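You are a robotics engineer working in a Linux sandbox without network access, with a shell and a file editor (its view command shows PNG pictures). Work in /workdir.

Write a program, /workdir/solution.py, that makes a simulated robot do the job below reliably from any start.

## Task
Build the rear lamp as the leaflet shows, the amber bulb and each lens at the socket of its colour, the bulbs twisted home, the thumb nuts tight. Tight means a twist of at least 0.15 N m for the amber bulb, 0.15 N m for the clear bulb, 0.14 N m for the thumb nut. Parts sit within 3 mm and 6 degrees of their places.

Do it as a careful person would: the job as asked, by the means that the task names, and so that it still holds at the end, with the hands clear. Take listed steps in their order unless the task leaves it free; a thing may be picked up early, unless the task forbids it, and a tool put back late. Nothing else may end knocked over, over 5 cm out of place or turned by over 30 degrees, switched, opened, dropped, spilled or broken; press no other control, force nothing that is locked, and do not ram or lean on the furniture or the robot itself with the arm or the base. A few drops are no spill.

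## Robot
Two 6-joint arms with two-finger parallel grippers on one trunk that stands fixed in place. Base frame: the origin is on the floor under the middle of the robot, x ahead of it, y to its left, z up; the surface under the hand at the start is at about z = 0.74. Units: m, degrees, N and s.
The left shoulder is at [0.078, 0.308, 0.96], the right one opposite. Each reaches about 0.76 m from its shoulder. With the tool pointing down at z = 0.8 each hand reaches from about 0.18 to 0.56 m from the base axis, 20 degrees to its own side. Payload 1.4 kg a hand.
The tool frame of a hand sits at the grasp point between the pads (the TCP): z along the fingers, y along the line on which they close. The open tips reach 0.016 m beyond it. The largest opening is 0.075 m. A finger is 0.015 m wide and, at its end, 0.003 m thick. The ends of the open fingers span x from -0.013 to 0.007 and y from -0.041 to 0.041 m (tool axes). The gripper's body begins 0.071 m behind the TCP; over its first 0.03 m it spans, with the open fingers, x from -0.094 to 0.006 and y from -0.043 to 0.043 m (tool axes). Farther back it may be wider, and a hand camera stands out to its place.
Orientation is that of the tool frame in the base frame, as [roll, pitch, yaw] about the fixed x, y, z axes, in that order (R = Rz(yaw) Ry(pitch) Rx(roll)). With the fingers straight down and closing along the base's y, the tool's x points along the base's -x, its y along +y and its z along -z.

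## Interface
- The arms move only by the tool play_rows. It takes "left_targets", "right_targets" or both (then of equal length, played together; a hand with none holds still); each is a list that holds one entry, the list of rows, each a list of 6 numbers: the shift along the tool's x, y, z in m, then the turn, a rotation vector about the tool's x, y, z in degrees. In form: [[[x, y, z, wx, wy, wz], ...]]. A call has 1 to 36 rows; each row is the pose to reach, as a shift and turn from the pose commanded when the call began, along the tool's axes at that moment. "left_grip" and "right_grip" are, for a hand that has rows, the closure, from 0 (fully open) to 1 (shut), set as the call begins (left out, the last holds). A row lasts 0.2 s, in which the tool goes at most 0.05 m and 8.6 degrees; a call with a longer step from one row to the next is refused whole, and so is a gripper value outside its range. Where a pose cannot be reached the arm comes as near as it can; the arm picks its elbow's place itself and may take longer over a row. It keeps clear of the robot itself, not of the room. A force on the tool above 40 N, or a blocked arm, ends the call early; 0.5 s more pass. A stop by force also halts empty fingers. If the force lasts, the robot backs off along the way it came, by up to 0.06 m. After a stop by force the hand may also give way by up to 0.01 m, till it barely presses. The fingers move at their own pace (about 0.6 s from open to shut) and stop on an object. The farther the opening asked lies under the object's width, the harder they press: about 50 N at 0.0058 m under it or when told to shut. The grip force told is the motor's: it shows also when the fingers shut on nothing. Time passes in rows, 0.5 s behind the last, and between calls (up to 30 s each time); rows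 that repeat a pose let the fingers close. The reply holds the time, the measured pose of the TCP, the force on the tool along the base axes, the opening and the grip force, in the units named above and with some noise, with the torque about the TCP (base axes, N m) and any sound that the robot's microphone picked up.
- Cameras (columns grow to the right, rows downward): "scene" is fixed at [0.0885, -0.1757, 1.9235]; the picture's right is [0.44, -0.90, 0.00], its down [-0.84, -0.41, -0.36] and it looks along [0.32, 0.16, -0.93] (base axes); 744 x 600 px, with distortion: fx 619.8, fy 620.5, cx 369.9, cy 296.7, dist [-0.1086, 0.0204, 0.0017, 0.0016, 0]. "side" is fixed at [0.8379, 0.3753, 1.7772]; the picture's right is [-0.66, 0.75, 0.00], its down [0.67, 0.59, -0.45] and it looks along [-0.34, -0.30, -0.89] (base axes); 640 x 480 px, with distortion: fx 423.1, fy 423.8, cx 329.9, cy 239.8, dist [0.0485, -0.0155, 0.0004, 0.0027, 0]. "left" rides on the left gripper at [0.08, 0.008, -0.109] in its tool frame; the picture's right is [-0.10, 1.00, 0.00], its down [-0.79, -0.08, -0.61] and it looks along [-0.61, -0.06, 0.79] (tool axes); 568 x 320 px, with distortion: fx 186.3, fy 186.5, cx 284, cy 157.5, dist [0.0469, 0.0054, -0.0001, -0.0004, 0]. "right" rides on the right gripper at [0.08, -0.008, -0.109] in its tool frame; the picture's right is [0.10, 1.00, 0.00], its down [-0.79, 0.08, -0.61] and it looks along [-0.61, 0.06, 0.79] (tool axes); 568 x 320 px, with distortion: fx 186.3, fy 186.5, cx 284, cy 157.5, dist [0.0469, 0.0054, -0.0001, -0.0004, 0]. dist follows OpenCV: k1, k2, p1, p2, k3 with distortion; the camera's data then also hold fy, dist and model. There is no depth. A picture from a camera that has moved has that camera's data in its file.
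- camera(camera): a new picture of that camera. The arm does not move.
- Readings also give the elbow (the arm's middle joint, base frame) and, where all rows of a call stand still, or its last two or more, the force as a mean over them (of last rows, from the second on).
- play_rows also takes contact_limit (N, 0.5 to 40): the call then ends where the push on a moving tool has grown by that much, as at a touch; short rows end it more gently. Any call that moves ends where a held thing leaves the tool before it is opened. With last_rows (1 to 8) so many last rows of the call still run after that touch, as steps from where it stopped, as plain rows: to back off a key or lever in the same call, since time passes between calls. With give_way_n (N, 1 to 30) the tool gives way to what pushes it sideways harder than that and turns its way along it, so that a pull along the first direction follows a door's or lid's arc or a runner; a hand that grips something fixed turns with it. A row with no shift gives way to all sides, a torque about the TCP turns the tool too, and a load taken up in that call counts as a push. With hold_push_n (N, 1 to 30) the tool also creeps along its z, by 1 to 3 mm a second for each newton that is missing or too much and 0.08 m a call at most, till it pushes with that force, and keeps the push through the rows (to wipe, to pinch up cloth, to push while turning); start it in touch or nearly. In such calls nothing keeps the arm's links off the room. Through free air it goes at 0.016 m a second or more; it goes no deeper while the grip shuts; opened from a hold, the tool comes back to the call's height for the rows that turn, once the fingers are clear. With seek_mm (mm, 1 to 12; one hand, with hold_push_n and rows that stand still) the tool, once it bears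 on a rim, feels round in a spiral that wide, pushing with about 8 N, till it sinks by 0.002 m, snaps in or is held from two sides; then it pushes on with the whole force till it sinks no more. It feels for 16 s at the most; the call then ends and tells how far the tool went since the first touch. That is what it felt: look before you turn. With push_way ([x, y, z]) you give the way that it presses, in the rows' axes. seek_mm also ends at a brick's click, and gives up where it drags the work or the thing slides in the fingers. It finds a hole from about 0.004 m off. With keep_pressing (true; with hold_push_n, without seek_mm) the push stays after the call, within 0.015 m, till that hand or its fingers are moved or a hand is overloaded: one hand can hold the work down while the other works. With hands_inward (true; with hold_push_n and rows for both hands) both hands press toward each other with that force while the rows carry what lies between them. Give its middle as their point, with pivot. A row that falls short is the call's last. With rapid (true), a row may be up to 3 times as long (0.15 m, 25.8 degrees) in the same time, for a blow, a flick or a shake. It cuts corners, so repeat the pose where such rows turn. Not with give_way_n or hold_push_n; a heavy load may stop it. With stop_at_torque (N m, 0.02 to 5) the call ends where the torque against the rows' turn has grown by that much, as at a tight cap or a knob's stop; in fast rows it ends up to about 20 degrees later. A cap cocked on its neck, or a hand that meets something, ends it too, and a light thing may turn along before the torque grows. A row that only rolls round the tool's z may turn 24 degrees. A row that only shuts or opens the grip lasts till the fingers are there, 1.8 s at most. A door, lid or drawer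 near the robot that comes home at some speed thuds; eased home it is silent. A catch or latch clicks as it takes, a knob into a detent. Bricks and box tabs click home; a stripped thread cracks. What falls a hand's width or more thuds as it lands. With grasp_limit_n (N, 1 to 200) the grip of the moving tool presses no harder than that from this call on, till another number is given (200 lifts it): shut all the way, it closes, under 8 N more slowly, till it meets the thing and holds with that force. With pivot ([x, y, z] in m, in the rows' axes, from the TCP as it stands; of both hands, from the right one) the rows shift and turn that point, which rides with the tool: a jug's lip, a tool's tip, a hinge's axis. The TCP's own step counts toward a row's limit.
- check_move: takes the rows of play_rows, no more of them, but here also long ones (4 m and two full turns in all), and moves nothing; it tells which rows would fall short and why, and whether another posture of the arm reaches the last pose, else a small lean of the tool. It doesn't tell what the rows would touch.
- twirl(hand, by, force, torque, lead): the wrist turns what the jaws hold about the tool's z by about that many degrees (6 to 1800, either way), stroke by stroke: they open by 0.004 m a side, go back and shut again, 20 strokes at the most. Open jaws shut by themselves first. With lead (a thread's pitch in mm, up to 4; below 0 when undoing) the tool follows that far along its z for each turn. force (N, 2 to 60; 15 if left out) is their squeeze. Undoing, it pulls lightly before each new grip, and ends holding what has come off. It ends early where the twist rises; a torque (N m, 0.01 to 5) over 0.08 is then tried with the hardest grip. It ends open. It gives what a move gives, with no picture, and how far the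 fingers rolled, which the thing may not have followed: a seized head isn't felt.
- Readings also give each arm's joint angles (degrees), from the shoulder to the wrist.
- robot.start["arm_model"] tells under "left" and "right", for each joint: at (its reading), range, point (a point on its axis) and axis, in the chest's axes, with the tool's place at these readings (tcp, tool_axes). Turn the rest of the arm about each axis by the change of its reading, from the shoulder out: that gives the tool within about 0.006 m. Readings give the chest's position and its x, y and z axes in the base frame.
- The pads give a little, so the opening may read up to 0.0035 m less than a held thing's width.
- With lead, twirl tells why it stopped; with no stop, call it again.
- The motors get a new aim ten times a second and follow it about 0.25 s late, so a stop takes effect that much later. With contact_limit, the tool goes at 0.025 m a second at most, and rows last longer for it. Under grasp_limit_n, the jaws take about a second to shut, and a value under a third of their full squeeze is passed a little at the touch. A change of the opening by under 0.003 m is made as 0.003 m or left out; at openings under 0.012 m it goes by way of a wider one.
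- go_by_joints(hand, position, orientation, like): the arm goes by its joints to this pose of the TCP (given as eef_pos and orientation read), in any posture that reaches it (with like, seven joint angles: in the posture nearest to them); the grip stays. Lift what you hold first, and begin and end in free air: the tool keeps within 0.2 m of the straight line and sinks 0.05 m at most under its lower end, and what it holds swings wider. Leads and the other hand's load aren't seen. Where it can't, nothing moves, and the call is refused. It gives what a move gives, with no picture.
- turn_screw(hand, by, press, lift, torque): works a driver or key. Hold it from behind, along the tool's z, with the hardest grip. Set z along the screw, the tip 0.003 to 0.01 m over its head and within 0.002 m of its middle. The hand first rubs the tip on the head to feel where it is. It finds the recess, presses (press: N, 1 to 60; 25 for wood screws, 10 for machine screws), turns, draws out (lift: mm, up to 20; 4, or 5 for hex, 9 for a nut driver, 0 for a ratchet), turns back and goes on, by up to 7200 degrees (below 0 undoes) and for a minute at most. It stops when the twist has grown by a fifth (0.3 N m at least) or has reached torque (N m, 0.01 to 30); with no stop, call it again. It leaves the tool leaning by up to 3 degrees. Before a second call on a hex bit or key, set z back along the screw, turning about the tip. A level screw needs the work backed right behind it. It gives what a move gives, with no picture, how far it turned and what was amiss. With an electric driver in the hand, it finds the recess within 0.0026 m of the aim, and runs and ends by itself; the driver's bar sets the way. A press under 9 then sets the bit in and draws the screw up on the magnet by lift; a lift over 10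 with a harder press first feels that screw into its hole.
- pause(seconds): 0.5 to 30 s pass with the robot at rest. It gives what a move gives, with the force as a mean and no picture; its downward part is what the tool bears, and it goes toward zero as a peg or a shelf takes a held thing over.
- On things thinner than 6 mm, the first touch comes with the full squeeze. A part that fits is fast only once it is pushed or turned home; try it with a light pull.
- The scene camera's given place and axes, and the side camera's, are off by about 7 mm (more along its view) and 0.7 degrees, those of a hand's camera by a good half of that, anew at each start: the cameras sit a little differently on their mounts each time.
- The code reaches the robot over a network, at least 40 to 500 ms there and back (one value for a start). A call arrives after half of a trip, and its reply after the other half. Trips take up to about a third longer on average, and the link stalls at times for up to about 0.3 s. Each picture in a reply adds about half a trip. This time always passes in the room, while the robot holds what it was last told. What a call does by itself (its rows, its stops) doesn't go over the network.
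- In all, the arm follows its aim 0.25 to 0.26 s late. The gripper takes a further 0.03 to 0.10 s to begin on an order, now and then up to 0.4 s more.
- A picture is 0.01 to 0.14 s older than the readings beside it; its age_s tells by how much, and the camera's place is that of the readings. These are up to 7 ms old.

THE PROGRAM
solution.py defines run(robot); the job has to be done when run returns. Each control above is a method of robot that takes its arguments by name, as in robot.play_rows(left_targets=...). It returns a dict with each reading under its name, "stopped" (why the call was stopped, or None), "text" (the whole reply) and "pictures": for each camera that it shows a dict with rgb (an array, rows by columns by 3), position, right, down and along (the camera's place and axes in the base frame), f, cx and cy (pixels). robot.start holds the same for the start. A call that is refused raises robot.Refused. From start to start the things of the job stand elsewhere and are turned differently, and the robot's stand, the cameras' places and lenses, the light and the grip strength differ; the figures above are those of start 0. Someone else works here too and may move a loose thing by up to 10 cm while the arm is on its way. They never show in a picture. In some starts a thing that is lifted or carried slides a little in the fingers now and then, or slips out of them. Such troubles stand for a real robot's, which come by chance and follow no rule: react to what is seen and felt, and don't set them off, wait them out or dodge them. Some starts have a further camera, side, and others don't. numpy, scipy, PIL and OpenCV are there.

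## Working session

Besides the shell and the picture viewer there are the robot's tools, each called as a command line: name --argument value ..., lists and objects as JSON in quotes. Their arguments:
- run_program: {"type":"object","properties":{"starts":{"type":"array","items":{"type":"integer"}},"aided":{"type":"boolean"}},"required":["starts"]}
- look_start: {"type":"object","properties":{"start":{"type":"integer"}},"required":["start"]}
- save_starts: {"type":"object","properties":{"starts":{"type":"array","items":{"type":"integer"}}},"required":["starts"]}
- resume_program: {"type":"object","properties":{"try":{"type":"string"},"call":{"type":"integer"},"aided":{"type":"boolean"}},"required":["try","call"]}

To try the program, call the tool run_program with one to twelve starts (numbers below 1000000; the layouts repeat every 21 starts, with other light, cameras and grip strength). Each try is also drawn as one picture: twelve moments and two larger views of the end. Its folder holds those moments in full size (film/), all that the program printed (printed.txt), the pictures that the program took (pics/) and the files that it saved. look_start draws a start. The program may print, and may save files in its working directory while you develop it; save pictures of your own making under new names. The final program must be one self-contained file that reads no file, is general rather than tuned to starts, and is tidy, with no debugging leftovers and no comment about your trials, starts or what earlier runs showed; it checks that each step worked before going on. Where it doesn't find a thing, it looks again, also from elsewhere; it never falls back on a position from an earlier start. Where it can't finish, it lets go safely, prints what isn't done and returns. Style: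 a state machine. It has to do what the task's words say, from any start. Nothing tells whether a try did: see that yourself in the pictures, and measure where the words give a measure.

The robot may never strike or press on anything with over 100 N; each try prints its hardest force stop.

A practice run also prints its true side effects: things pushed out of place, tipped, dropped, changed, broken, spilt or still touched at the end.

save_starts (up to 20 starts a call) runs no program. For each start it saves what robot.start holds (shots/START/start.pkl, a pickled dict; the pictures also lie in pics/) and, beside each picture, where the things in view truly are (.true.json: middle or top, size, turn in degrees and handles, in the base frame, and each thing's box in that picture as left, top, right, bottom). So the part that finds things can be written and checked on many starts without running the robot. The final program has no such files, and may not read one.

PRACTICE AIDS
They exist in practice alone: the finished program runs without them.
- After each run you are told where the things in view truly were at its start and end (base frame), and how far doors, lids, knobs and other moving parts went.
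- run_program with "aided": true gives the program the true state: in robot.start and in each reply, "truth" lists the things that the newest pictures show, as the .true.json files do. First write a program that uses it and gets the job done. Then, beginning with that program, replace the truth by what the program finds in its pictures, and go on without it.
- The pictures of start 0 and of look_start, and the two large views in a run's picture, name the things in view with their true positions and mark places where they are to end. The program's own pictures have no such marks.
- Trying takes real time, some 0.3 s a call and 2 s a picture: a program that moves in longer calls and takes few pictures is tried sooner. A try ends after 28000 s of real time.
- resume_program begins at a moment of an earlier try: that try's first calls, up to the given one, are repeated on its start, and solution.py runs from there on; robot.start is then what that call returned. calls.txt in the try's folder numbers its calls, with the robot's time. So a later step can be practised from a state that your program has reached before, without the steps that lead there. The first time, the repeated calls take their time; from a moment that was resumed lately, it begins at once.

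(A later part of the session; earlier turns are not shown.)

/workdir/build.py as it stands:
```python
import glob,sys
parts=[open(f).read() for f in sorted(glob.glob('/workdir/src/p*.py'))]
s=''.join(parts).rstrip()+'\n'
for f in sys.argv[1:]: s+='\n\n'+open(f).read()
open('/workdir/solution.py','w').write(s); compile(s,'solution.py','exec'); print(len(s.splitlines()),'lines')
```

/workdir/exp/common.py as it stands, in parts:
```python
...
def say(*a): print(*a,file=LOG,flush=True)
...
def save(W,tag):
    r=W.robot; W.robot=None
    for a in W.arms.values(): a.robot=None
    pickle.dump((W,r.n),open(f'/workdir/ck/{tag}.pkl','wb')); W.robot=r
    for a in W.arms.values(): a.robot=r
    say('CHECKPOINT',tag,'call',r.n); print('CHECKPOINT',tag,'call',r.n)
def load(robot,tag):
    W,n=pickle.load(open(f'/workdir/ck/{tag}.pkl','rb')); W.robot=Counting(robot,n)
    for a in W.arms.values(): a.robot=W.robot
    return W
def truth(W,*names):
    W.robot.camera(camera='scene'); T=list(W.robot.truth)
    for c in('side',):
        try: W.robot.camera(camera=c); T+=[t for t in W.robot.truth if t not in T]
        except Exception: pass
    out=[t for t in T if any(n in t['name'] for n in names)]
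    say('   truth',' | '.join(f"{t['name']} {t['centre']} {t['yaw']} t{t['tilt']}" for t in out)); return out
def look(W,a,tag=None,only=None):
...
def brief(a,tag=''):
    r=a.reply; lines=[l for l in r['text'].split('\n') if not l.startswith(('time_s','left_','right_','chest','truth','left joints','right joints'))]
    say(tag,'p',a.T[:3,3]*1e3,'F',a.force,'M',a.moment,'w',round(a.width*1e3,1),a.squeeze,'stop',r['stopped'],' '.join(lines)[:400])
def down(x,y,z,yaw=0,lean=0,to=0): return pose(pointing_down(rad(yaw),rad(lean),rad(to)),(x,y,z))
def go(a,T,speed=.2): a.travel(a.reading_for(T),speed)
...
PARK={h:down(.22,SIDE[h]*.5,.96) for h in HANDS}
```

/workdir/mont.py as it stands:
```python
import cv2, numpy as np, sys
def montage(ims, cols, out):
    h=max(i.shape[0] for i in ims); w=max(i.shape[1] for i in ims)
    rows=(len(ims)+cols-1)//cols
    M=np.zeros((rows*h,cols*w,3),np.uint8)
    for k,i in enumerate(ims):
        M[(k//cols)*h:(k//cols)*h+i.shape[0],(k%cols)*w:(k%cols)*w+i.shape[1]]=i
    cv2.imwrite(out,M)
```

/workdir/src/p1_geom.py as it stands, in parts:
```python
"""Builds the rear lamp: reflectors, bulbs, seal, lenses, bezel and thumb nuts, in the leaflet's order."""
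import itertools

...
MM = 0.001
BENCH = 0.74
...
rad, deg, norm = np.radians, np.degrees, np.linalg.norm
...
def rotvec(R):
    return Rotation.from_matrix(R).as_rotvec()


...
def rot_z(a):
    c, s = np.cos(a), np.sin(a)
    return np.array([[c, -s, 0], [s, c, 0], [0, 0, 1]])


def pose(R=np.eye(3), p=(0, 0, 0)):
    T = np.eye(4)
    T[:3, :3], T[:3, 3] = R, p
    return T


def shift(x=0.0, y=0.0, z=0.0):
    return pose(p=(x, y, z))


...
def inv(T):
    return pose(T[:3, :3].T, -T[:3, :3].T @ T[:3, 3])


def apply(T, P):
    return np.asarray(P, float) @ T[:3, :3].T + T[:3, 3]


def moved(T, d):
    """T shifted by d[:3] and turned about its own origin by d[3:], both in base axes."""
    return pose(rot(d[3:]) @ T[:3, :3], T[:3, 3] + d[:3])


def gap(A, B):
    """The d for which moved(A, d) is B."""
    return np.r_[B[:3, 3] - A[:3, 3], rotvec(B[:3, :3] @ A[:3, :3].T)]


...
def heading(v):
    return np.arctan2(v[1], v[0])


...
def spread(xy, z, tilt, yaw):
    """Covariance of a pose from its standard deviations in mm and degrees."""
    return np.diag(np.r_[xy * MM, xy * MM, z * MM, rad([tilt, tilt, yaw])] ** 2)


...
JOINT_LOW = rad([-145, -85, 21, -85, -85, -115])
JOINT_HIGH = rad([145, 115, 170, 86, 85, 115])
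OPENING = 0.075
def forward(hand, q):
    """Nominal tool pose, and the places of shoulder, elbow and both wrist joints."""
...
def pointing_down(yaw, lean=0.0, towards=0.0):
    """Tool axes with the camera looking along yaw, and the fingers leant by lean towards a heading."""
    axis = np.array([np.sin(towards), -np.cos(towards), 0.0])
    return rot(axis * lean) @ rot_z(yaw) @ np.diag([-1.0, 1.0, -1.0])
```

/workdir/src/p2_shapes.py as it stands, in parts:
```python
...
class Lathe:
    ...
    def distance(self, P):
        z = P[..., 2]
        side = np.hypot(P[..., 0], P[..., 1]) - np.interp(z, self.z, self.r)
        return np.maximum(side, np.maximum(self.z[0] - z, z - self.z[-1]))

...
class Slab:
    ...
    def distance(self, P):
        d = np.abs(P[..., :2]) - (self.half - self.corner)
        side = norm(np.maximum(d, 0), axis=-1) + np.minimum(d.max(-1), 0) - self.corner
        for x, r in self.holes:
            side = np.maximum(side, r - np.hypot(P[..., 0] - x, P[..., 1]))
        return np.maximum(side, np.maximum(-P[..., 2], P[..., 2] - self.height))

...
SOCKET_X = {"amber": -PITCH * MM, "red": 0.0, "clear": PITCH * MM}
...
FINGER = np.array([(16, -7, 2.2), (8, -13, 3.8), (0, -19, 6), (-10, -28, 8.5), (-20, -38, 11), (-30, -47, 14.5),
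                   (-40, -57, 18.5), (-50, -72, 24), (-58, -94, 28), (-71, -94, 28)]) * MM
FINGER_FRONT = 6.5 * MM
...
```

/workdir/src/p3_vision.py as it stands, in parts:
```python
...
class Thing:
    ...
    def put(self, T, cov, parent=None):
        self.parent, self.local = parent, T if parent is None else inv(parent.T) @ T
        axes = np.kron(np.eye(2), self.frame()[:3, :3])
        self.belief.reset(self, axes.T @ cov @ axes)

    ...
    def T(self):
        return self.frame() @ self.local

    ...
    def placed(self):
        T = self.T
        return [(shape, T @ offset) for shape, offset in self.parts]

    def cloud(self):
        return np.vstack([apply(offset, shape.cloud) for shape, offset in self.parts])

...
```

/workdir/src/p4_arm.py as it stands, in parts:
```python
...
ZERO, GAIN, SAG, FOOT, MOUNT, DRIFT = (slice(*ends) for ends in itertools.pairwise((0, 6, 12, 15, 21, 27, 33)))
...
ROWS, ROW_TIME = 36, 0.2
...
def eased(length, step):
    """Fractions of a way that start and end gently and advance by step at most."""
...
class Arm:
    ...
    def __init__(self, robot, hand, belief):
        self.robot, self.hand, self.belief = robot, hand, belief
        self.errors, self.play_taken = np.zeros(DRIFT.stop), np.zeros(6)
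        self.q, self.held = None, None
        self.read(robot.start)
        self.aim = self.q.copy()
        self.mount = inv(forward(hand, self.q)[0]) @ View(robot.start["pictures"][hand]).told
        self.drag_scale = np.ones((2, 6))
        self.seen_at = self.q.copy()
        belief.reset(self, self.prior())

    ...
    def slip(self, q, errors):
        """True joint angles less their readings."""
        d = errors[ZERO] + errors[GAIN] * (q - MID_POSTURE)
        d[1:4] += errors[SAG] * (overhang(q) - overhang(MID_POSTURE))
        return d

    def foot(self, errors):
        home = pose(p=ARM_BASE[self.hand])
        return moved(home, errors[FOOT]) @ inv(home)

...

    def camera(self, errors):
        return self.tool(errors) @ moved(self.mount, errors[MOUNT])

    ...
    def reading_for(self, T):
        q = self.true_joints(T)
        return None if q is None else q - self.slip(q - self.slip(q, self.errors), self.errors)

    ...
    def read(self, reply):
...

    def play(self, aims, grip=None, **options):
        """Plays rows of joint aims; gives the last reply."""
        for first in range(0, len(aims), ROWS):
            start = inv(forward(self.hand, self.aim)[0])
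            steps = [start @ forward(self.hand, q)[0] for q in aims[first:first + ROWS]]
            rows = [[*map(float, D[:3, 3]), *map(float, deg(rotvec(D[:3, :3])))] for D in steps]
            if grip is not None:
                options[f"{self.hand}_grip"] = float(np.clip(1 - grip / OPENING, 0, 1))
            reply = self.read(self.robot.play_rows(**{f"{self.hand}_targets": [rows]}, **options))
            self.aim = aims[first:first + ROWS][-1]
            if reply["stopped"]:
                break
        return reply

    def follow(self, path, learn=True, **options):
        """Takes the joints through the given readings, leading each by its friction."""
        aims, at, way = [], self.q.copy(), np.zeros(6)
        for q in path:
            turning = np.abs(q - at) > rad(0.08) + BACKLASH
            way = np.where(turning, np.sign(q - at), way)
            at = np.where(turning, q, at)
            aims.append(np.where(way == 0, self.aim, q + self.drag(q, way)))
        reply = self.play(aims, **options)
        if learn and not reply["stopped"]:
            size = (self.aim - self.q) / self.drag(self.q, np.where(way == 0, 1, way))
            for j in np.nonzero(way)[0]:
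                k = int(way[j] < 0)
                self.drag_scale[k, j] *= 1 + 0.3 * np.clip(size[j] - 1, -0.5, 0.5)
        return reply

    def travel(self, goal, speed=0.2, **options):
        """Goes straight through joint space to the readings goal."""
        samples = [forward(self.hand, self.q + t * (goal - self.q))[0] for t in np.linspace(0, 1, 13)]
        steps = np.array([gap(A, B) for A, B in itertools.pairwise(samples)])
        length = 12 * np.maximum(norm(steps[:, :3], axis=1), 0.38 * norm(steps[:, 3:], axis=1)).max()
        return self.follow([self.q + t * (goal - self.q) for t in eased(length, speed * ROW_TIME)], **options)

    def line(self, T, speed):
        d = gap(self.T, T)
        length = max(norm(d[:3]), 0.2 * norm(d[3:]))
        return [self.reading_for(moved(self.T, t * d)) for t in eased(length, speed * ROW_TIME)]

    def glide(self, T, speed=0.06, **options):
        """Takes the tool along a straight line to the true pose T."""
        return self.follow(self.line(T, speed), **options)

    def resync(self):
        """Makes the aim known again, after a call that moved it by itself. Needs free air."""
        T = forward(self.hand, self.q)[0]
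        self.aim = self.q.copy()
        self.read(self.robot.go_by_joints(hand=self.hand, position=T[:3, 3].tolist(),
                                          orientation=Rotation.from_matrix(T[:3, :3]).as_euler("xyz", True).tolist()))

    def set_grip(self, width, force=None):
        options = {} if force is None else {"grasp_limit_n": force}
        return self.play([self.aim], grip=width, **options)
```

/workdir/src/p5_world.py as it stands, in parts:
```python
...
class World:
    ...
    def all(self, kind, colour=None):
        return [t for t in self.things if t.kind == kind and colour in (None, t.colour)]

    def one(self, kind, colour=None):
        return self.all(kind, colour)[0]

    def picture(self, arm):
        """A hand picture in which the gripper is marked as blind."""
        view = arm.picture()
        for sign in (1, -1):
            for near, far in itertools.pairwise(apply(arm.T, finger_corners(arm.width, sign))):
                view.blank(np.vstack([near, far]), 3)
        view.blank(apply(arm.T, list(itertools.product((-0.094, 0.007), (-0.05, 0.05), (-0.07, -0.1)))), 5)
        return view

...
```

resume_program --try "010_start0" --call 28 --aided true

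```text
start 0: the program ran to its end; ended at 102 s after 32 calls; force stops 0; side effects: none; picture: runs/011_start0/film.png
truly, at the start (base frame, m): lamp housing middle [0.462, -0.117, 0.764], turned 173.0 degrees; reflector bowl middle [0.479, 0.098, 0.756], turned -64.0 degrees; amber lens middle [0.442, -0.479, 0.759], turned 168.0 degrees; reflector bowl middle [0.584, 0.096, 0.756], turned 13.0 degrees; red lens middle [0.444, -0.245, 0.759], turned 2.0 degrees; reflector bowl middle [0.579, -0.001, 0.756], turned -159.0 degrees; clear lens middle [0.427, -0.356, 0.759], turned -78.0 degrees; blue seal middle [0.65, 0.306, 0.758], turned -89.0 degrees; chrome bezel middle [0.584, -0.371, 0.76], turned -100.0 degrees; amber bulb middle [0.326, 0.207, 0.751], turned 19.0 degrees; clear bulb middle [0.314, 0.299, 0.751], turned 114.0 degrees; clear bulb middle [0.319, 0.421, 0.751], turned 124.0 degrees; thumb nut middle [0.36, -0.216, 0.747], turned -160.0 degrees; thumb nut middle [0.349, -0.401, 0.747], turned 122.0 degrees; bulb block middle [0.383, 0.276, 0.748], turned -90.0 degrees; reflector block middle [0.478, 0.306, 0.747], turned -90.0 degrees
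truly, at the end (base frame, m): lamp housing middle [0.388, -0.031, 0.764], turned 95.0 degrees; reflector bowl middle [0.479, 0.098, 0.756], turned -64.0 degrees; amber lens middle [0.442, -0.479, 0.759], turned 168.0 degrees; reflector bowl middle [0.584, 0.096, 0.756], turned 13.0 degrees; red lens middle [0.444, -0.245, 0.759], turned 2.0 degrees; reflector bowl middle [0.579, -0.001, 0.756], turned -159.0 degrees; clear lens middle [0.427, -0.356, 0.759], turned -78.0 degrees; blue seal middle [0.65, 0.306, 0.758], turned -89.0 degrees; chrome bezel middle [0.584, -0.371, 0.76], turned -100.0 degrees; amber bulb middle [0.326, 0.207, 0.751], turned 19.0 degrees; clear bulb middle [0.314, 0.299, 0.751], turned 114.0 degrees; clear bulb middle [0.319, 0.421, 0.751], turned 124.0 degrees; thumb nut middle [0.36, -0.216, 0.747], turned -160.0 degrees; thumb nut middle [0.349, -0.401, 0.747], turned 122.0 degrees; bulb block middle [0.383, 0.276, 0.748], turned -90.0 degrees; reflector block middle [0.478, 0.306, 0.747], turned -90.0 degrees
CHECKPOINT moved0 call 60
```

```bash
cd /workdir; d=$(ls -d runs/* | tail -1); echo $d; grep -v '^left_\|^right_\|^chest\|^truth' $d/log.txt | cut -c1-400
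```

```text
runs/011_start0
look h1 housing 0.96/331 [ 0.43 -0.33  0.81] | bezel 0.81/199 [ 0.01  0.24 -0.34] | red lens 0.82/157 [ 0.1  -0.24  0.18]
look h2 housing 0.91/345 [0.57 0.9  0.39] | bezel 0.86/168 [-0.06 -0.01 -0.19] | red lens 0.75/177 [ 0.05  0.04 -0.25]
down p [ 462.96 -110.34  774.64] F [1.3 1.9 4.2] M [-0.08  0.01 -0.08] w 30.0 0.1 stop None 
     q [23.7  55.73 69.51 52.04  0.62 27.27] lead [ 0.24  1.63  0.75 -1.09  0.67 -0.84]
grip p [ 463.07 -110.2   774.2 ] F [-1.1 -1.2  4.7] M [-0.04  0.18 -0.1 ] w 19.8 50.4 stop None 
     q [23.72 55.77 69.53 51.93  0.52 27.19] lead [ 0.22  1.59  0.72 -0.98  0.76 -0.76]
lift p [ 454.32 -113.77  802.45] F [ 0.3  0.5 -6.6] M [ 0.03 -0.05 -0.02] w 19.8 50.3 stop None 
     q [23.54 54.09 66.12 59.89  0.63 27.24] lead [ 0.02 -3.11 -2.01  2.21 -0.07 -0.02]
   truth lamp housing [0.454, -0.121, 0.791] 173.0 t3 | lamp housing [0.453, -0.121, 0.791] 173.0 t3
look h4 housing 0.92/292 [ 0.51 -0.43  0.05]
[ 0.45 -0.11  0.77] 2.725108255525056
carry p [389.44 -33.13 812.32] F [ 4.4  3.  -5.1] M [0.   0.02 0.05] w 19.8 49.9 stop None right hand out of reach, approached as far as the arm can: row 24 (row 24: joint 6 at its end (1 is at the shoulder); short by 0.006 m and 5.0 degrees)
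     q [ 35.84  37.71  92.3   50.59   1.38 117.15] lead [ 1.46 -4.01  1.61 -1.29 -0.5   6.25]
   truth lamp housing [0.382, -0.035, 0.802] 95.0 t3 | lamp housing [0.383, -0.035, 0.802] 95.0 t3
look h5 housing 0.89/292 [-0.09 -0.02  0.13]
lower p [394.   -29.77 776.34] F [ 0.1 -0.8 -2.6] M [0.14 0.03 0.08] w 19.8 50.0 stop None 
     q [ 35.91  40.86  96.73  40.42   1.37 117.48] lead [ 1.47 -0.55  1.58 -2.13 -0.47  5.96]
open p [397.47 -26.87 776.5 ] F [2.1 1.2 1.6] M [-0.06  0.02  0.01] w 29.7 0.1 stop None 
     q [ 35.95  40.9   96.73  39.3    1.25 117.43] lead [ 1.42 -0.59  1.57 -1.02 -0.35  6.01]
up p [406.14 -30.93 853.55] F [-0.4 -0.3 -3.3] M [-0.01 -0.03  0.01] w 29.7 0.0 stop None 
     q [ 34.31  34.2   88.26  54.86   0.71 117.31] lead [ 0.98 -2.86  1.09 -0.18  0.2   6.12]
   truth lamp housing [0.388, -0.031, 0.764] 95.0 t0
look h6 housing 0.95/364 [-3.35 -3.91 -0.15]
above p [ 395.22 -303.5   780.46] F [ 1.2 -0.6  0.7] M [-0.03  0.04  0.03] w 0.0 38.1 stop None 
     q [  0.88  32.87 109.87  32.32   0.76  -7.5 ] lead [ 0.25 -4.04  8.48 -4.03 -0.24  5.5 ]
touch p [ 418.07 -301.68  791.58] F [ 1.5  0.  -0.1] M [-0.02  0.05  0.01] w 0.0 38.8 stop stopped in row 1 (right hand): the force on the tool changed by as much as was asked; the commanded pose now lies on the row's line, as far along as the tool got stopped in row 1 (right hand): the force on the tool changed by as much as was asked; the commanded pose now lies on the row's line, as far along a
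     q [  0.91  32.63 106.3   32.76   0.4   -6.91] lead [  0.22   3.88  13.06 -10.57   1.11   5.05]
time_s: 92.4
right joints allow a turn about the tool's z of: [130.0, -110.0]
stopped in row 1 (right hand): the force on the tool changed by as much as was asked; the commanded pose now lies on the row's line, as far along as the tool got
zero p [ 418.19 -301.64  791.91] F [ 1.  -0.1  0.3] M [ 0.05  0.04 -0.02] w 0.0 38.8 stop None 
     q [  0.92  32.7  106.21  32.88   0.41  -6.91] lead [  0.21   3.81  13.15 -10.69   1.09   5.04]
up20 p [ 413.47 -301.46  802.62] F [ 3.2 -0.5 -1. ] M [ 0.01 -0.07  0.06] w 0.0 38.7 stop None 
     q [  0.94  30.88 106.24  35.16   0.47  -6.89] lead [  0.19   5.62  13.12 -12.97   1.03   5.03]
CHECKPOINT moved0 call 60
```

```bash
cd /workdir; python3 - <<'E'
s=open('src/p4_arm.py').read()
i=s.index('    def play(self'); j=s.index('    def follow(')
s=s[:i]+'''    def play(self, aims, grip=None, **options):
        """Plays rows of joint aims; gives the last reply."""
        if not self.aim_known:
            self.resync()
        poses = [forward(self.hand, self.aim)[0]]
        for q in aims:
            d = gap(poses[-1], forward(self.hand, np.clip(q, JOINT_LOW - rad(2), JOINT_HIGH + rad(2)))[0])
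            n = int(max(norm(d[:3]) / 0.048, norm(d[3:]) / rad(8.3))) + 1
            poses += [moved(poses[-1], d * k / n) for k in range(1, n + 1)]
        if grip is not None:
            options[f"{self.hand}_grip"] = float(np.clip(1 - grip / OPENING, 0, 1))
        for first in range(0, len(poses) - 1, ROWS):
            steps = [inv(poses[first]) @ T for T in poses[first + 1:first + 1 + ROWS]]
            rows = [[*map(float, D[:3, 3]), *map(float, deg(rotvec(D[:3, :3])))] for D in steps]
            reply = self.read(self.robot.play_rows(**{f"{self.hand}_targets": [rows]}, **options))
            if reply["stopped"] or "out of reach" in reply["text"] or {"hold_push_n", "give_way_n"} & set(options):
                self.aim, self.aim_known = self.q.copy(), False
                if reply["stopped"]:
                    return reply
        if self.aim_known:
            self.aim = np.clip(aims[-1], JOINT_LOW - rad(2), JOINT_HIGH + rad(2))
        return reply

'''+s[j:]
s=s.replace("""        self.aim = self.q.copy()
        self.mount""","""        self.aim, self.aim_known = self.q.copy(), False
        self.mount""")
s=s.replace("""        self.aim = self.q.copy()
        self.read(self.robot.go_by""","""        self.aim, self.aim_known = self.q.copy(), True
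        self.read(self.robot.go_by""")
s=s.replace('''        """Takes the joints through the given readings, leading each by its friction."""
''','''        """Takes the joints through the given readings, leading each by its friction."""
        if not self.aim_known:
            self.resync()
''')
s=s.replace("if learn and not reply[\"stopped\"]:","if learn and self.aim_known:")
open('src/p4_arm.py','w').write(s)
s=open('exp/common.py').read()
s=s.replace("    for a in W.arms.values(): a.robot=W.robot\n","    for a in W.arms.values(): a.robot=W.robot; a.aim_known=False\n")
s=s.replace("'stop',r['stopped'],' '.join(lines)[:400])","' '.join(lines)[:400])")
s+='''
def snap(W,a,tag):
    p=W.robot.camera(camera=a.hand)['pictures'][a.hand]; pickle.dump((p,a.camera(a.errors),a.T,a.width),open(f'S_{tag}.pkl','wb')); cv2.imwrite(f'S_{tag}.png',p['rgb'][...,::-1])
'''
open('exp/common.py','w').write(s)
E
cat > exp/x3.py <<'E'
def run(robot):
    W=load(robot,'moved0'); L,R=W.arms['left'],W.arms['right']
    H=W.one('housing'); a=L; a.drag_scale[:]=1; R.drag_scale[:]=1
    for k,(t,sock,off) in enumerate(zip(W.all('reflector'),('amber','red','clear'),(0,.002,.004))):
        x,y=t.T[:2,3]
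        best=None
        for lean in(0,10,20,30):
            for yaw in(0,-30,30,-60,60):
                G=down(x,y,BENCH+.024+.015+.0065*np.sin(rad(lean)),yaw,lean,yaw)
                if best is None and all((q:=a.reading_for(shift(z=z)@G)) is not None and q[2]>rad(28) for z in(0,.07)): best=G; say('grasp',lean,yaw); ln=lean
        G=best
        go(a,shift(z=.07)@G); look(W,a); snap(W,a,f'r{k}a'); a.glide(shift(z=.03)@G); snap(W,a,f'r{k}b'); a.glide(G); brief(a,'at'); snap(W,a,f'r{k}c'); a.set_grip(0,15); brief(a,'grip')
        t.put(t.T,spread(1,1,1,1),a); a.glide(shift(z=.05)@G); brief(a,'lifted'); snap(W,a,f'r{k}d')
        def target(z):
            S=H.T@shift(SOCKET_X[sock],0,z)
            return pose(rot_z(rad(-45 if ln else -85)-heading(-G[:3,0])),S[:3,3]+(off,0,0))@pose(np.eye(3),G[:3,3]-np.r_[x,y,BENCH])@pose(G[:3,:3])
        go(a,target(.06),.12); look(W,a,None,[H]); a.glide(target(.035),.03); look(W,a,f'r{k}e',[H]); a.glide(target(.032),.03);  snap(W,a,f'r{k}e')
        for z in(.026,.018,.010,.004,-.002):
            a.glide(target(z),.03); brief(a,f'z{z} err {gap(target(z),a.T)[:3]*1e3}')
        snap(W,a,f'r{k}f'); a.set_grip(.065); a.glide(shift(z=.05)@a.T); a.set_grip(.075); t.put(H.T@shift(SOCKET_X[sock],0,.005),spread(1,1,1,1)); snap(W,a,f'r{k}g')
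    go(a,PARK['left']); truth(W,'bowl','housing')
    save(W,'refl0')
E
python3 build.py exp/common.py exp/x3.py
cat > last.sh <<'E'
d=$(ls -d runs/* | tail -1); echo $d; cat $d/log.txt | cut -c1-${1:-300}
E
```

```text
954 lines
```

resume_program --try "011_start0" --call 60 --aided true

```text
start 0: the program crashed; ended at 116 s after 11 calls; force stops 0; side effects: lamp bowl is still touched; picture: runs/012_start0/film.png
truly, at the start (base frame, m): lamp housing middle [0.462, -0.117, 0.764], turned 173.0 degrees; reflector bowl middle [0.479, 0.098, 0.756], turned -64.0 degrees; amber lens middle [0.442, -0.479, 0.759], turned 168.0 degrees; reflector bowl middle [0.584, 0.096, 0.756], turned 13.0 degrees; red lens middle [0.444, -0.245, 0.759], turned 2.0 degrees; reflector bowl middle [0.579, -0.001, 0.756], turned -159.0 degrees; clear lens middle [0.427, -0.356, 0.759], turned -78.0 degrees; blue seal middle [0.65, 0.306, 0.758], turned -89.0 degrees; chrome bezel middle [0.584, -0.371, 0.76], turned -100.0 degrees; amber bulb middle [0.326, 0.207, 0.751], turned 19.0 degrees; clear bulb middle [0.314, 0.299, 0.751], turned 114.0 degrees; clear bulb middle [0.319, 0.421, 0.751], turned 124.0 degrees; thumb nut middle [0.36, -0.216, 0.747], turned -160.0 degrees; thumb nut middle [0.349, -0.401, 0.747], turned 122.0 degrees; bulb block middle [0.383, 0.276, 0.748], turned -90.0 degrees; reflector block middle [0.478, 0.306, 0.747], turned -90.0 degrees
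truly, at the end (base frame, m): lamp housing middle [0.388, -0.031, 0.764], turned 95.0 degrees; reflector bowl middle [0.476, 0.099, 0.803], turned -64.0 degrees; amber lens middle [0.442, -0.479, 0.759], turned 168.0 degrees; reflector bowl middle [0.584, 0.096, 0.756], turned 13.0 degrees; red lens middle [0.444, -0.245, 0.759], turned 2.0 degrees; reflector bowl middle [0.579, -0.001, 0.756], turned -159.0 degrees; clear lens middle [0.427, -0.356, 0.759], turned -78.0 degrees; blue seal middle [0.65, 0.306, 0.758], turned -89.0 degrees; chrome bezel middle [0.584, -0.371, 0.76], turned -100.0 degrees; amber bulb middle [0.326, 0.207, 0.751], turned 19.0 degrees; clear bulb middle [0.314, 0.299, 0.751], turned 114.0 degrees; clear bulb middle [0.319, 0.421, 0.751], turned 124.0 degrees; thumb nut middle [0.36, -0.216, 0.747], turned -160.0 degrees; thumb nut middle [0.349, -0.401, 0.747], turned 122.0 degrees; bulb block middle [0.383, 0.276, 0.748], turned -90.0 degrees; reflector block middle [0.478, 0.306, 0.747], turned -90.0 degrees
Traceback (most recent call last):
  File "solution.py", line 949, in run
    go(a,target(.06),.12); look(W,a,None,[H]); a.glide(target(.035),.03); look(W,a,f'r{k}e',[H]); a.glide(target(.032),.03);  snap(W,a,f'r{k}e')
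    ~~^^^^^^^^^^^^^^^^^^^
  File "solution.py", line 917, in go
    def go(a,T,speed=.2): a.travel(a.reading_for(T),speed)
                          ~~~~~~~~^^^^^^^^^^^^^^^^^^^^^^^^
  File "solution.py", line 780, in travel
    samples = [forward(self.hand, self.q + t * (goal - self.q))[0] for t in np.linspace(0, 1, 13)]
                                                ~~~~~^~~~~~~~
TypeError: unsupported operand type(s) for -: 'NoneType' and 'float'
```

```bash
cd /workdir; sh last.sh
```

```text
runs/012_start0
grasp 0 60
look None 
at p [478.93  99.08 780.96] F [ 1.5 -0.6  1.2] M [0.   0.06 0.  ] w 74.9 0.0 
grip p [478.66  99.03 777.65] F [0.7 0.9 3.1] M [ 0.01  0.05 -0.04] w 53.5 12.2 
lifted p [477.88  98.85 824.26] F [ 0.5  0.2 -2.9] M [ 0.02 -0.03 -0.05] w 53.5 11.7 
```

```bash
cd /workdir; cat > src/p6_plan.py <<'E'
# ---------------------------------------------------------------- planning

ALL_ROUND = [pose(rot_z(a)) for a in rad(np.arange(0, 360, 10))]
END_FOR_END = [np.eye(4), pose(rot_z(np.pi))]
RAISE = rad([0, -10, 0, 10, 0, 0])
TIP = np.array([(FINGER_FRONT, 0, FINGER[0, 0]), (FINGER[0, 1], 0, FINGER[0, 0])])


def box(xs, ys, zs, step):
    axes = [np.linspace(a, b, int(np.ceil((b - a) / step)) + 1) for a, b in (xs, ys, zs)]
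    P = np.array(list(itertools.product(*axes)))
    return P[((P == P.min(0)) | (P == P.max(0))).any(1)] * MM


@functools.cache
def gripper_cloud(millimetres):
    """Points on fingers, body and camera in the tool frame, at an opening."""
    points = [box((-94, 6), (-45, 45), (-101, -71), 15), box((-74, -14), (-30, 30), (-170, -110), 20),
              box((70, 103), (-22, 22), (-132, -100), 16), box((0, 60), (-10, 10), (-135, -120), 20)]
    for z in np.r_[16:-12:-4, -12:-72:-10] * MM:
        back, thick = (np.interp(-z, -FINGER[:, 0], FINGER[:, k]) for k in (1, 2))
        xs = np.linspace(back, FINGER_FRONT, 4 if z > -0.02 else 7)
        points.append([(x, sign * (millimetres * MM / 2 + t), z) for x in xs for t in (0, thick) for sign in (1, -1)])
    return np.vstack(points)


class Grip:
    """A way to hold a thing: the tool's pose in the thing's frame, and the turns that leave the thing alike."""

    def __init__(self, tool, width, opening, force, spins=ALL_ROUND, cost=0.0):
        self.tool, self.width, self.opening, self.force = tool, width, opening, force
        self.spins, self.cost = spins, cost


def pinch(point, pitch, depth, yaw=0.0):
    """The tool, leant by pitch, with the point of a thing between its pads and depth short of their tips."""
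    R = pointing_down(yaw, rad(pitch), yaw)
    return pose(R, point) @ shift(z=depth - FINGER[0, 0])


def pinch_above(point, pitch, yaw=0.0):
    """As pinch, with the lowest corner of the tips at the height of the point."""
    G = pinch(point, pitch, 4 * MM, yaw)
    return shift(z=point[2] - apply(G, TIP)[:, 2].min()) @ G


def posture_cost(q):
    """Grows as a posture nears the end of a joint; infinite beyond it."""
    if q is None:
        return np.inf
    room = np.minimum(q - JOINT_LOW, JOINT_HIGH - q)
    return np.inf if room.min() < rad(2) else (np.maximum(1 - room / rad(20), 0) ** 2).sum() * 2 + 0.05 * q[5] ** 2


class Planner:
    """Finds grips and ways that the arms can reach and that keep clear of things."""

    def __init__(self, world):
        self.world = world

    def obstacles(self, ignore=()):
        return [(shape, inv(A), apply(A, shape.centre), apply(A, shape.cloud)[:, 2].max())
                for thing in self.world.things if thing not in ignore for shape, A in thing.solids()]

    def clearance(self, P, obstacles, enough=0.02):
        least = min(enough, P[:, 2].min() - BENCH, self.world.wall_distance(P).min())
        for shape, to_shape, centre, top in obstacles:
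            near = P[P[:, 2] < top + least]
            near = near[norm(near - centre, axis=1) < shape.radius + least]
            if len(near):
                least = min(least, shape.distance(apply(to_shape, near)).min())
        return least

    def cost(self, arm, T, opening, obstacles, rise=0.05):
        """Of bringing the tool straight down to T."""
        if T[2, 2] > -0.3:
            return np.inf
        cost = max(posture_cost(arm.reading_for(shift(z=z) @ T)) for z in (0, rise))
        if cost == np.inf:
            return cost
        cloud = apply(T, gripper_cloud(round(opening / MM)))
        fingers = gripper_cloud(round(opening / MM))[:, 2] > -0.02
        tips, rest = self.clearance(cloud[fingers], obstacles), self.clearance(cloud[~fingers], obstacles)
        if tips < 0.5 * MM or rest < 5 * MM:
            return np.inf
        return cost + np.exp(-tips / (3 * MM)) * 3 + np.exp(-rest / (6 * MM)) * 6

    def best_spin(self, arm, grip, T, obstacles):
        options = [(self.cost(arm, T @ spin @ grip.tool, grip.opening, obstacles), spin) for spin in grip.spins]
        return min(options, key=lambda option: option[0])

    def transfers(self, thing, grips, goal, arms=None):
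        """All ways to carry a thing to the pose goal, cheapest first: cost, arm, grip, and spins at both ends."""
        obstacles, found = self.obstacles([thing]), []
        for arm, grip in itertools.product(arms or self.world.arms.values(), grips):
            first, spin = self.best_spin(arm, grip, thing.T, obstacles)
            if first < np.inf:
                last, end_spin = self.best_spin(arm, grip, goal, obstacles)
                if last < np.inf:
                    found.append((first + last + grip.cost, arm, grip, spin, end_spin))
        return sorted(found, key=lambda way: way[0])

    def route(self, arm, goal):
        """Postures that lead to the readings goal over all things."""
        cloud = gripper_cloud(round(arm.width / MM))
        if arm.held:
            cloud = np.vstack([cloud, apply(arm.held.local, arm.held.cloud())])
        obstacles = self.obstacles([arm.held])

        def room(q):
            return self.clearance(apply(arm.tool_at(q), cloud), obstacles, 0.025)

        wanted, tried = min(room(arm.q), room(goal)) - 3 * MM, []
        for k in (0, 0.5, 1, 1.5, 2.2, 3):
            stops = [np.clip(q + k * RAISE, JOINT_LOW, JOINT_HIGH) for q in (arm.q, goal)] * (k > 0)
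            stops = [arm.q] + stops + [goal]
            rooms = [room(a + t * (b - a)) - (wanted if norm(b - a) < 0.5 else max(wanted, 0.02 * np.sin(np.pi * t)))
                     for a, b in itertools.pairwise(stops) for t in np.linspace(0, 1, int(norm(b - a) / 0.07) + 2)]
            tried.append((min(rooms), stops[1:]))
            if min(rooms) >= 0:
                break
        return max(tried, key=lambda way: way[0])[1]


E
python3 - <<'E'
s=open('src/p1_geom.py').read().replace("import itertools","import functools\nimport itertools"); open('src/p1_geom.py','w').write(s)
s=open('src/p3_vision.py').read()
s=s.replace('''    def cloud(self):
''','''    def solids(self):
        """What the gripper must keep clear of."""
        return self.placed()

    def cloud(self):
''')
open('src/p3_vision.py','w').write(s)
s=open('src/p4_arm.py').read()
s=s.replace('''    def camera(self, errors):''','''    def tool_at(self, q):
        true = forward(self.hand, q + self.slip(q, self.errors))[0]
        return moved(self.foot(self.errors) @ true, self.errors[DRIFT])

    def camera(self, errors):''')
i=s.index('    def travel('); j=s.index('    def line(')
s=s[:i]+'''    def travel(self, stops, speed=0.2, **options):
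        """Goes through joint space by way of the readings stops."""
        path = []
        for start, goal in itertools.pairwise([self.q, *stops]):
            samples = [forward(self.hand, start + t * (goal - start))[0] for t in np.linspace(0, 1, 13)]
            steps = np.array([gap(A, B) for A, B in itertools.pairwise(samples)])
            length = 12 * np.maximum(norm(steps[:, :3], axis=1), 0.3 * norm(steps[:, 3:], axis=1)).max()
            path += [start + t * (goal - start) for t in eased(length, speed * ROW_TIME)]
        return self.follow(path, **options)

'''+s[j:]
open('src/p4_arm.py','w').write(s)
s=open('src/p5_world.py').read()
s=s.replace('''    def picture(self, arm):''','''    def wall_distance(self, P):
        return 0.9 - P[:, 0]

    def picture(self, arm):''')
open('src/p5_world.py','w').write(s)
s=open('exp/common.py').read()
s=s.replace("def go(a,T,speed=.2): a.travel(a.reading_for(T),speed)","def go(a,T,speed=.2): a.travel(Planner(WORLD[0]).route(a,a.reading_for(T)),speed)\nWORLD=[None]")
s=s.replace("    return W\ndef truth","    WORLD[0]=W; return W\ndef truth").replace("    return W\nPARK","    WORLD[0]=W; return W\nPARK")
s+='''
def pick(W,t,grips,goal,tag,arms=None,see=True):
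    ways=Planner(W).transfers(t,grips,goal,arms); say('ways',[(round(w[0],1),w[1].hand[0],w[2].name) for w in ways[:8]])
    _,a,g,s0,s1=ways[0]
    def G(): return t.T@s0@g.tool
    a.set_grip(g.opening); go(a,shift(z=.05)@G()); look(W,a,tag+'a'); snap(W,a,tag+'a'); a.glide(shift(z=.022)@G()); 
    if see: look(W,a,tag+'b',[t])
    snap(W,a,tag+'b'); a.glide(G(),.04); brief(a,f'at {gap(G(),a.T)[:3]*1e3}'); a.set_grip(0,g.force); brief(a,'grip')
    t.put(t.T@s0,spread(1,1,2,2),a); a.held=t; a.glide(shift(z=.05)@a.T); brief(a,'lifted'); snap(W,a,tag+'c')
    return a,g,s1
def named(g,n): g.name=n; return g
'''
open('exp/common.py','w').write(s)
E
cat > exp/x3.py <<'E'
def run(robot):
    W=load(robot,'moved0'); L,R=W.arms['left'],W.arms['right']
    H=W.one('housing'); a=L; a.drag_scale[:]=1; R.drag_scale[:]=1
    grips=[named(Grip(pinch_above((0,0,.0255),p),.0536,.068,15,cost=(p/25)**2),p) for p in range(-30,41,10)]
    for k,(t,sock,off) in enumerate(zip(W.all('reflector'),('amber','red','clear'),(0,.002,.004))):
        a,g,s1=pick(W,t,grips,H.T@shift(SOCKET_X[sock],0,.005),f'r{k}',see=False)
        def target(z): return shift(off)@H.T@shift(SOCKET_X[sock],0,z)@s1@inv(t.local)
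        go(a,target(.06),.12); look(W,a,None,[H]); a.glide(target(.035),.03); look(W,a,f'r{k}e',[H]); a.glide(target(.032),.03);  snap(W,a,f'r{k}e')
        for z in(.026,.018,.010,.004,-.002):
            a.glide(target(z),.03); brief(a,f'z{z} err {gap(target(z),a.T)[:3]*1e3}')
        snap(W,a,f'r{k}f'); a.set_grip(.065); a.held=None; a.glide(shift(z=.05)@a.T); a.set_grip(.075); t.put(H.T@shift(SOCKET_X[sock],0,.005),spread(1,1,1,1)); snap(W,a,f'r{k}g'); go(a,PARK[a.hand])
    truth(W,'bowl','housing')
    save(W,'refl0')
E
python3 build.py exp/common.py exp/x3.py
```

```text
1096 lines
```

resume_program --try "011_start0" --call 60 --aided true

```text
start 0: the program ran to its end; ended at 220 s after 87 calls; force stops 2, the hardest at 40 N; side effects: none; picture: runs/013_start0/film.png
truly, at the start (base frame, m): lamp housing middle [0.462, -0.117, 0.764], turned 173.0 degrees; reflector bowl middle [0.479, 0.098, 0.756], turned -64.0 degrees; amber lens middle [0.442, -0.479, 0.759], turned 168.0 degrees; reflector bowl middle [0.584, 0.096, 0.756], turned 13.0 degrees; red lens middle [0.444, -0.245, 0.759], turned 2.0 degrees; reflector bowl middle [0.579, -0.001, 0.756], turned -159.0 degrees; clear lens middle [0.427, -0.356, 0.759], turned -78.0 degrees; blue seal middle [0.65, 0.306, 0.758], turned -89.0 degrees; chrome bezel middle [0.584, -0.371, 0.76], turned -100.0 degrees; amber bulb middle [0.326, 0.207, 0.751], turned 19.0 degrees; clear bulb middle [0.314, 0.299, 0.751], turned 114.0 degrees; clear bulb middle [0.319, 0.421, 0.751], turned 124.0 degrees; thumb nut middle [0.36, -0.216, 0.747], turned -160.0 degrees; thumb nut middle [0.349, -0.401, 0.747], turned 122.0 degrees; bulb block middle [0.383, 0.276, 0.748],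 turned -90.0 degrees; reflector block middle [0.478, 0.306, 0.747], turned -90.0 degrees
truly, at the end (base frame, m): lamp housing middle [0.388, -0.031, 0.764], turned 95.0 degrees; reflector bowl middle [0.402, -0.105, 0.764], turned -81.0 degrees; amber lens middle [0.442, -0.479, 0.759], turned 168.0 degrees; reflector bowl middle [0.396, -0.031, 0.764], turned -13.0 degrees; red lens middle [0.444, -0.245, 0.759], turned 2.0 degrees; reflector bowl middle [0.389, 0.043, 0.764], turned -147.0 degrees; clear lens middle [0.427, -0.356, 0.759], turned -78.0 degrees; blue seal middle [0.65, 0.306, 0.758], turned -89.0 degrees; chrome bezel middle [0.584, -0.371, 0.76], turned -100.0 degrees; amber bulb middle [0.326, 0.207, 0.751], turned 19.0 degrees; clear bulb middle [0.314, 0.299, 0.751], turned 114.0 degrees; clear bulb middle [0.319, 0.421, 0.751], turned 124.0 degrees; thumb nut middle [0.36, -0.216, 0.747], turned -160.0 degrees; thumb nut middle [0.349, -0.401, 0.747], turned 122.0 degrees; bulb block middle [0.383, 0.276, 0.748], turned -90.0 degrees; reflector block middle [0.478, 0.306, 0.747], turned -90.0 degrees
CHECKPOINT refl0 call 147
```

```bash
cd /workdir; sh last.sh
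```

```text
runs/013_start0
ways [(np.float64(2.4), 'l', 20), (np.float64(3.2), 'l', 30), (np.float64(3.2), 'r', 30), (np.float64(3.2), 'l', -20), (np.float64(3.7), 'l', -30), (np.float64(3.8), 'r', -30), (np.float64(4.0), 'l', -10), (np.float64(4.3), 'l', 40)]
look r0a housing 0.84/453 [-0.52  0.51  0.94] | seal 1.00/296 [ 0.32 -0.8   0.18]
at [-1.19  1.1  -1.53] p [474.25 101.15 781.23] F [0.4 0.9 1.6] M [ 0.03  0.07 -0.04] w 68.0 0.0 
grip p [474.25 100.43 780.36] F [0.2 1.1 4.2] M [-0.02  0.04 -0.04] w 53.1 12.5 
lifted p [473.67 100.49 827.61] F [-0.4  0.3 -2.2] M [-0.04 -0.05 -0.06] w 53.1 12.1 
look None housing 0.93/278 [ 0.66 -0.45 -0.06]
look r0e housing 0.81/248 [ 0.22  0.5  -0.03]
z0.026 err [-1.26 -1.69  4.01] p [ 394.87 -101.8   810.51] F [-1.6  1.3  2.2] M [0.07 0.04 0.05] w 53.1 12.5 
z0.018 err [ 1.28 -2.72  3.81] p [ 397.4  -102.84  802.31] F [ 0.  -0.3  1.4] M [ 0.05 -0.01  0.07] w 52.8 11.4 
z0.01 err [ 0.91 -2.06  2.47] p [ 397.03 -102.19  792.97] F [-1.9  2.3  0.6] M [ 0.01 -0.02  0.07] w 52.8 11.7 
z0.004 err [-0.03 -1.09  4.58] p [ 396.09 -101.22  789.07] F [-0.3  0.3  2.3] M [0.05 0.   0.03] w 52.8 11.5 
z-0.002 err [ 0.07 -0.83  9.44] p [ 396.18 -100.97  787.94] F [-2.2  2.7  4.9] M [-0.05  0.03  0.06] w 53.1 12.5 
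ways [(np.float64(3.2), 'l', 30), (np.float64(4.3), 'l', 40), (np.float64(4.4), 'r', 40), (np.float64(5.1), 'l', -30)]
look r1a seal 0.98/300 [ 0.05 -0.05 -0.76]
at [-1.92  0.28 -3.52] p [576.44  98.34 779.08] F [-0.1 -0.2  1.8] M [ 0.    0.1  -0.06] w 69.0 0.1 
grip p [576.75  98.54 775.19] F [-2.5  1.2  2. ] M [-0.01  0.07 -0.04] w 53.5 10.1 
lifted p [576.81  98.58 821.9 ] F [ 0.7  0.2 -3.6] M [-0.03 -0.07 -0.03] w 53.5 9.7 
look None housing 0.93/287 [ 0.32 -1.41 -0.05]
look r1e housing 0.77/264 [ 0.51 -0.44  0.58]
z0.026 err [ 2.48 -0.91  2.36] p [393.14 -25.61 803.59] F [0.6 1.  2.5] M [ 0.03  0.11 -0.07] w 53.5 10.6 
z0.018 err [ 5.45 -3.82  9.13] p [396.1  -28.54 802.37] F [-0.7  1.9  4.4] M [ 0.01  0.05 -0.06] w 53.5 10.7 
z0.01 err [ 6.62 -5.4  15.69] p [397.26 -30.12 800.93] F [-2.7  3.5  8.1] M [-0.02 -0.06 -0.02] w 53.5 10.3 
z0.004 err [ 1.11 -0.98  6.79] p [391.76 -25.72 786.03] F [-1.6  1.2  2. ] M [-0.03 -0.17  0.03] w 53.8 11.0 stops so far: 1, the hardest at 40 N stopped in row 6 (left hand): the force on the tool passed its limit at 40 N (the readings are from after the stop); the commanded pose is now the measure
z-0.002 err [ 1.29 -0.29 12.36] p [391.92 -25.04 785.6 ] F [-4.2  1.5 10.5] M [ 0.03 -0.15  0.13] w 53.8 11.3 stops so far: 1, the hardest at 40 N
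ways [(np.float64(3.2), 'r', 30), (np.float64(4.3), 'r', 40), (np.float64(4.3), 'l', 40), (np.float64(5.4), 'r', -30)]
look r2a seal 0.95/186 [0.05 0.32 0.94] | rblock 0.98/113 [ 0.07 -0.19 -0.6 ]
at [-0.87  1.19  0.86] p [572.94  -2.81 783.47] F [-0.1  0.7  2.4] M [-0.07  0.04 -0.04] w 68.0 0.1 stops so far: 1, the hardest at 40 N
grip p [572.78  -2.86 781.68] F [-2.3 -0.4  3.6] M [-0.1   0.01 -0.04] w 51.5 13.0 stops so far: 1, the hardest at 40 N
lifted p [571.89  -3.94 827.3 ] F [-0.2  0.3 -3. ] M [ 0.03 -0.05 -0.05] w 51.5 13.9 stops so far: 1, the hardest at 40 N
look None housing 0.89/194 [-0.46 -0.51 -0.54]
look r2e housing 0.87/176 [0.05 0.4  0.07]
z0.026 err [1.27 0.65 1.57] p [388.38  40.84 809.29] F [-0.2  0.5  2.5] M [-0.08  0.08 -0.05] w 51.5 13.8 stops so far: 1, the hardest at 40 N
z0.018 err [1.76 1.25 9.02] p [388.87  41.43 808.75] F [-0.2 -2.8  6.9] M [-0.14  0.09 -0.08] w 51.5 13.8 stops so far: 1, the hardest at 40 N
z0.01 err [ 2.17  1.98 15.99] p [389.27  42.15 807.71] F [-2.4 -2.6 10.9] M [-0.15  0.1   0.  ] w 51.5 14.2 stops so far: 1, the hardest at 40 N
z0.004 err [ 2.4   2.37 21.06] p [389.49  42.53 806.78] F [-4.4 -3.7 15.1] M [-0.16  0.07  0.01] w 51.5 14.2 stops so far: 1, the hardest at 40 N
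z-0.002 err [ 2.57  2.61 25.99] p [389.65  42.76 805.72] F [-4.7 -5.6 19.9] M [-0.16  0.18  0.03] w 51.5 14.4 stops so far: 1, the hardest at 40 N
   truth lamp housing [0.388, -0.031, 0.764] 95.0 t0 | reflector bowl [0.402, -0.105, 0.764] -81.0 t0 | reflector bowl [0.396, -0.031, 0.764] -13.0 t0 | reflector bowl [0.389, 0.043, 0.764] -147.0 t0
CHECKPOINT refl0 call 147
```

```bash
cd /workdir; cat > snaps.py <<'E'
import sys,cv2,numpy as np
from mont import montage
d=sys.argv[1]; k=float(sys.argv[2]); cols=int(sys.argv[3]); w,h=[int(x) for x in sys.argv[4].split('x')]; ims=[]
for t in sys.argv[5:]:
    im=cv2.imread(f'{d}/S_{t}.png'); im=im[max(140-h//2,0):140+h//2,max(284-w//2,0):284+w//2]
    im=cv2.resize((255*(im/255.)**.8).astype(np.uint8),None,fx=k,fy=k,interpolation=cv2.INTER_CUBIC); cv2.putText(im,t,(4,16),0,.6,(0,0,255),2); ims.append(im)
montage(ims,cols,'v/m1.png')
E
python3 snaps.py runs/013_start0 2 4 220x200 r0a r0b r0c r0e r0f r0g r1b r1e r1f r2b r2f r2g
```

```text
(no output)
```

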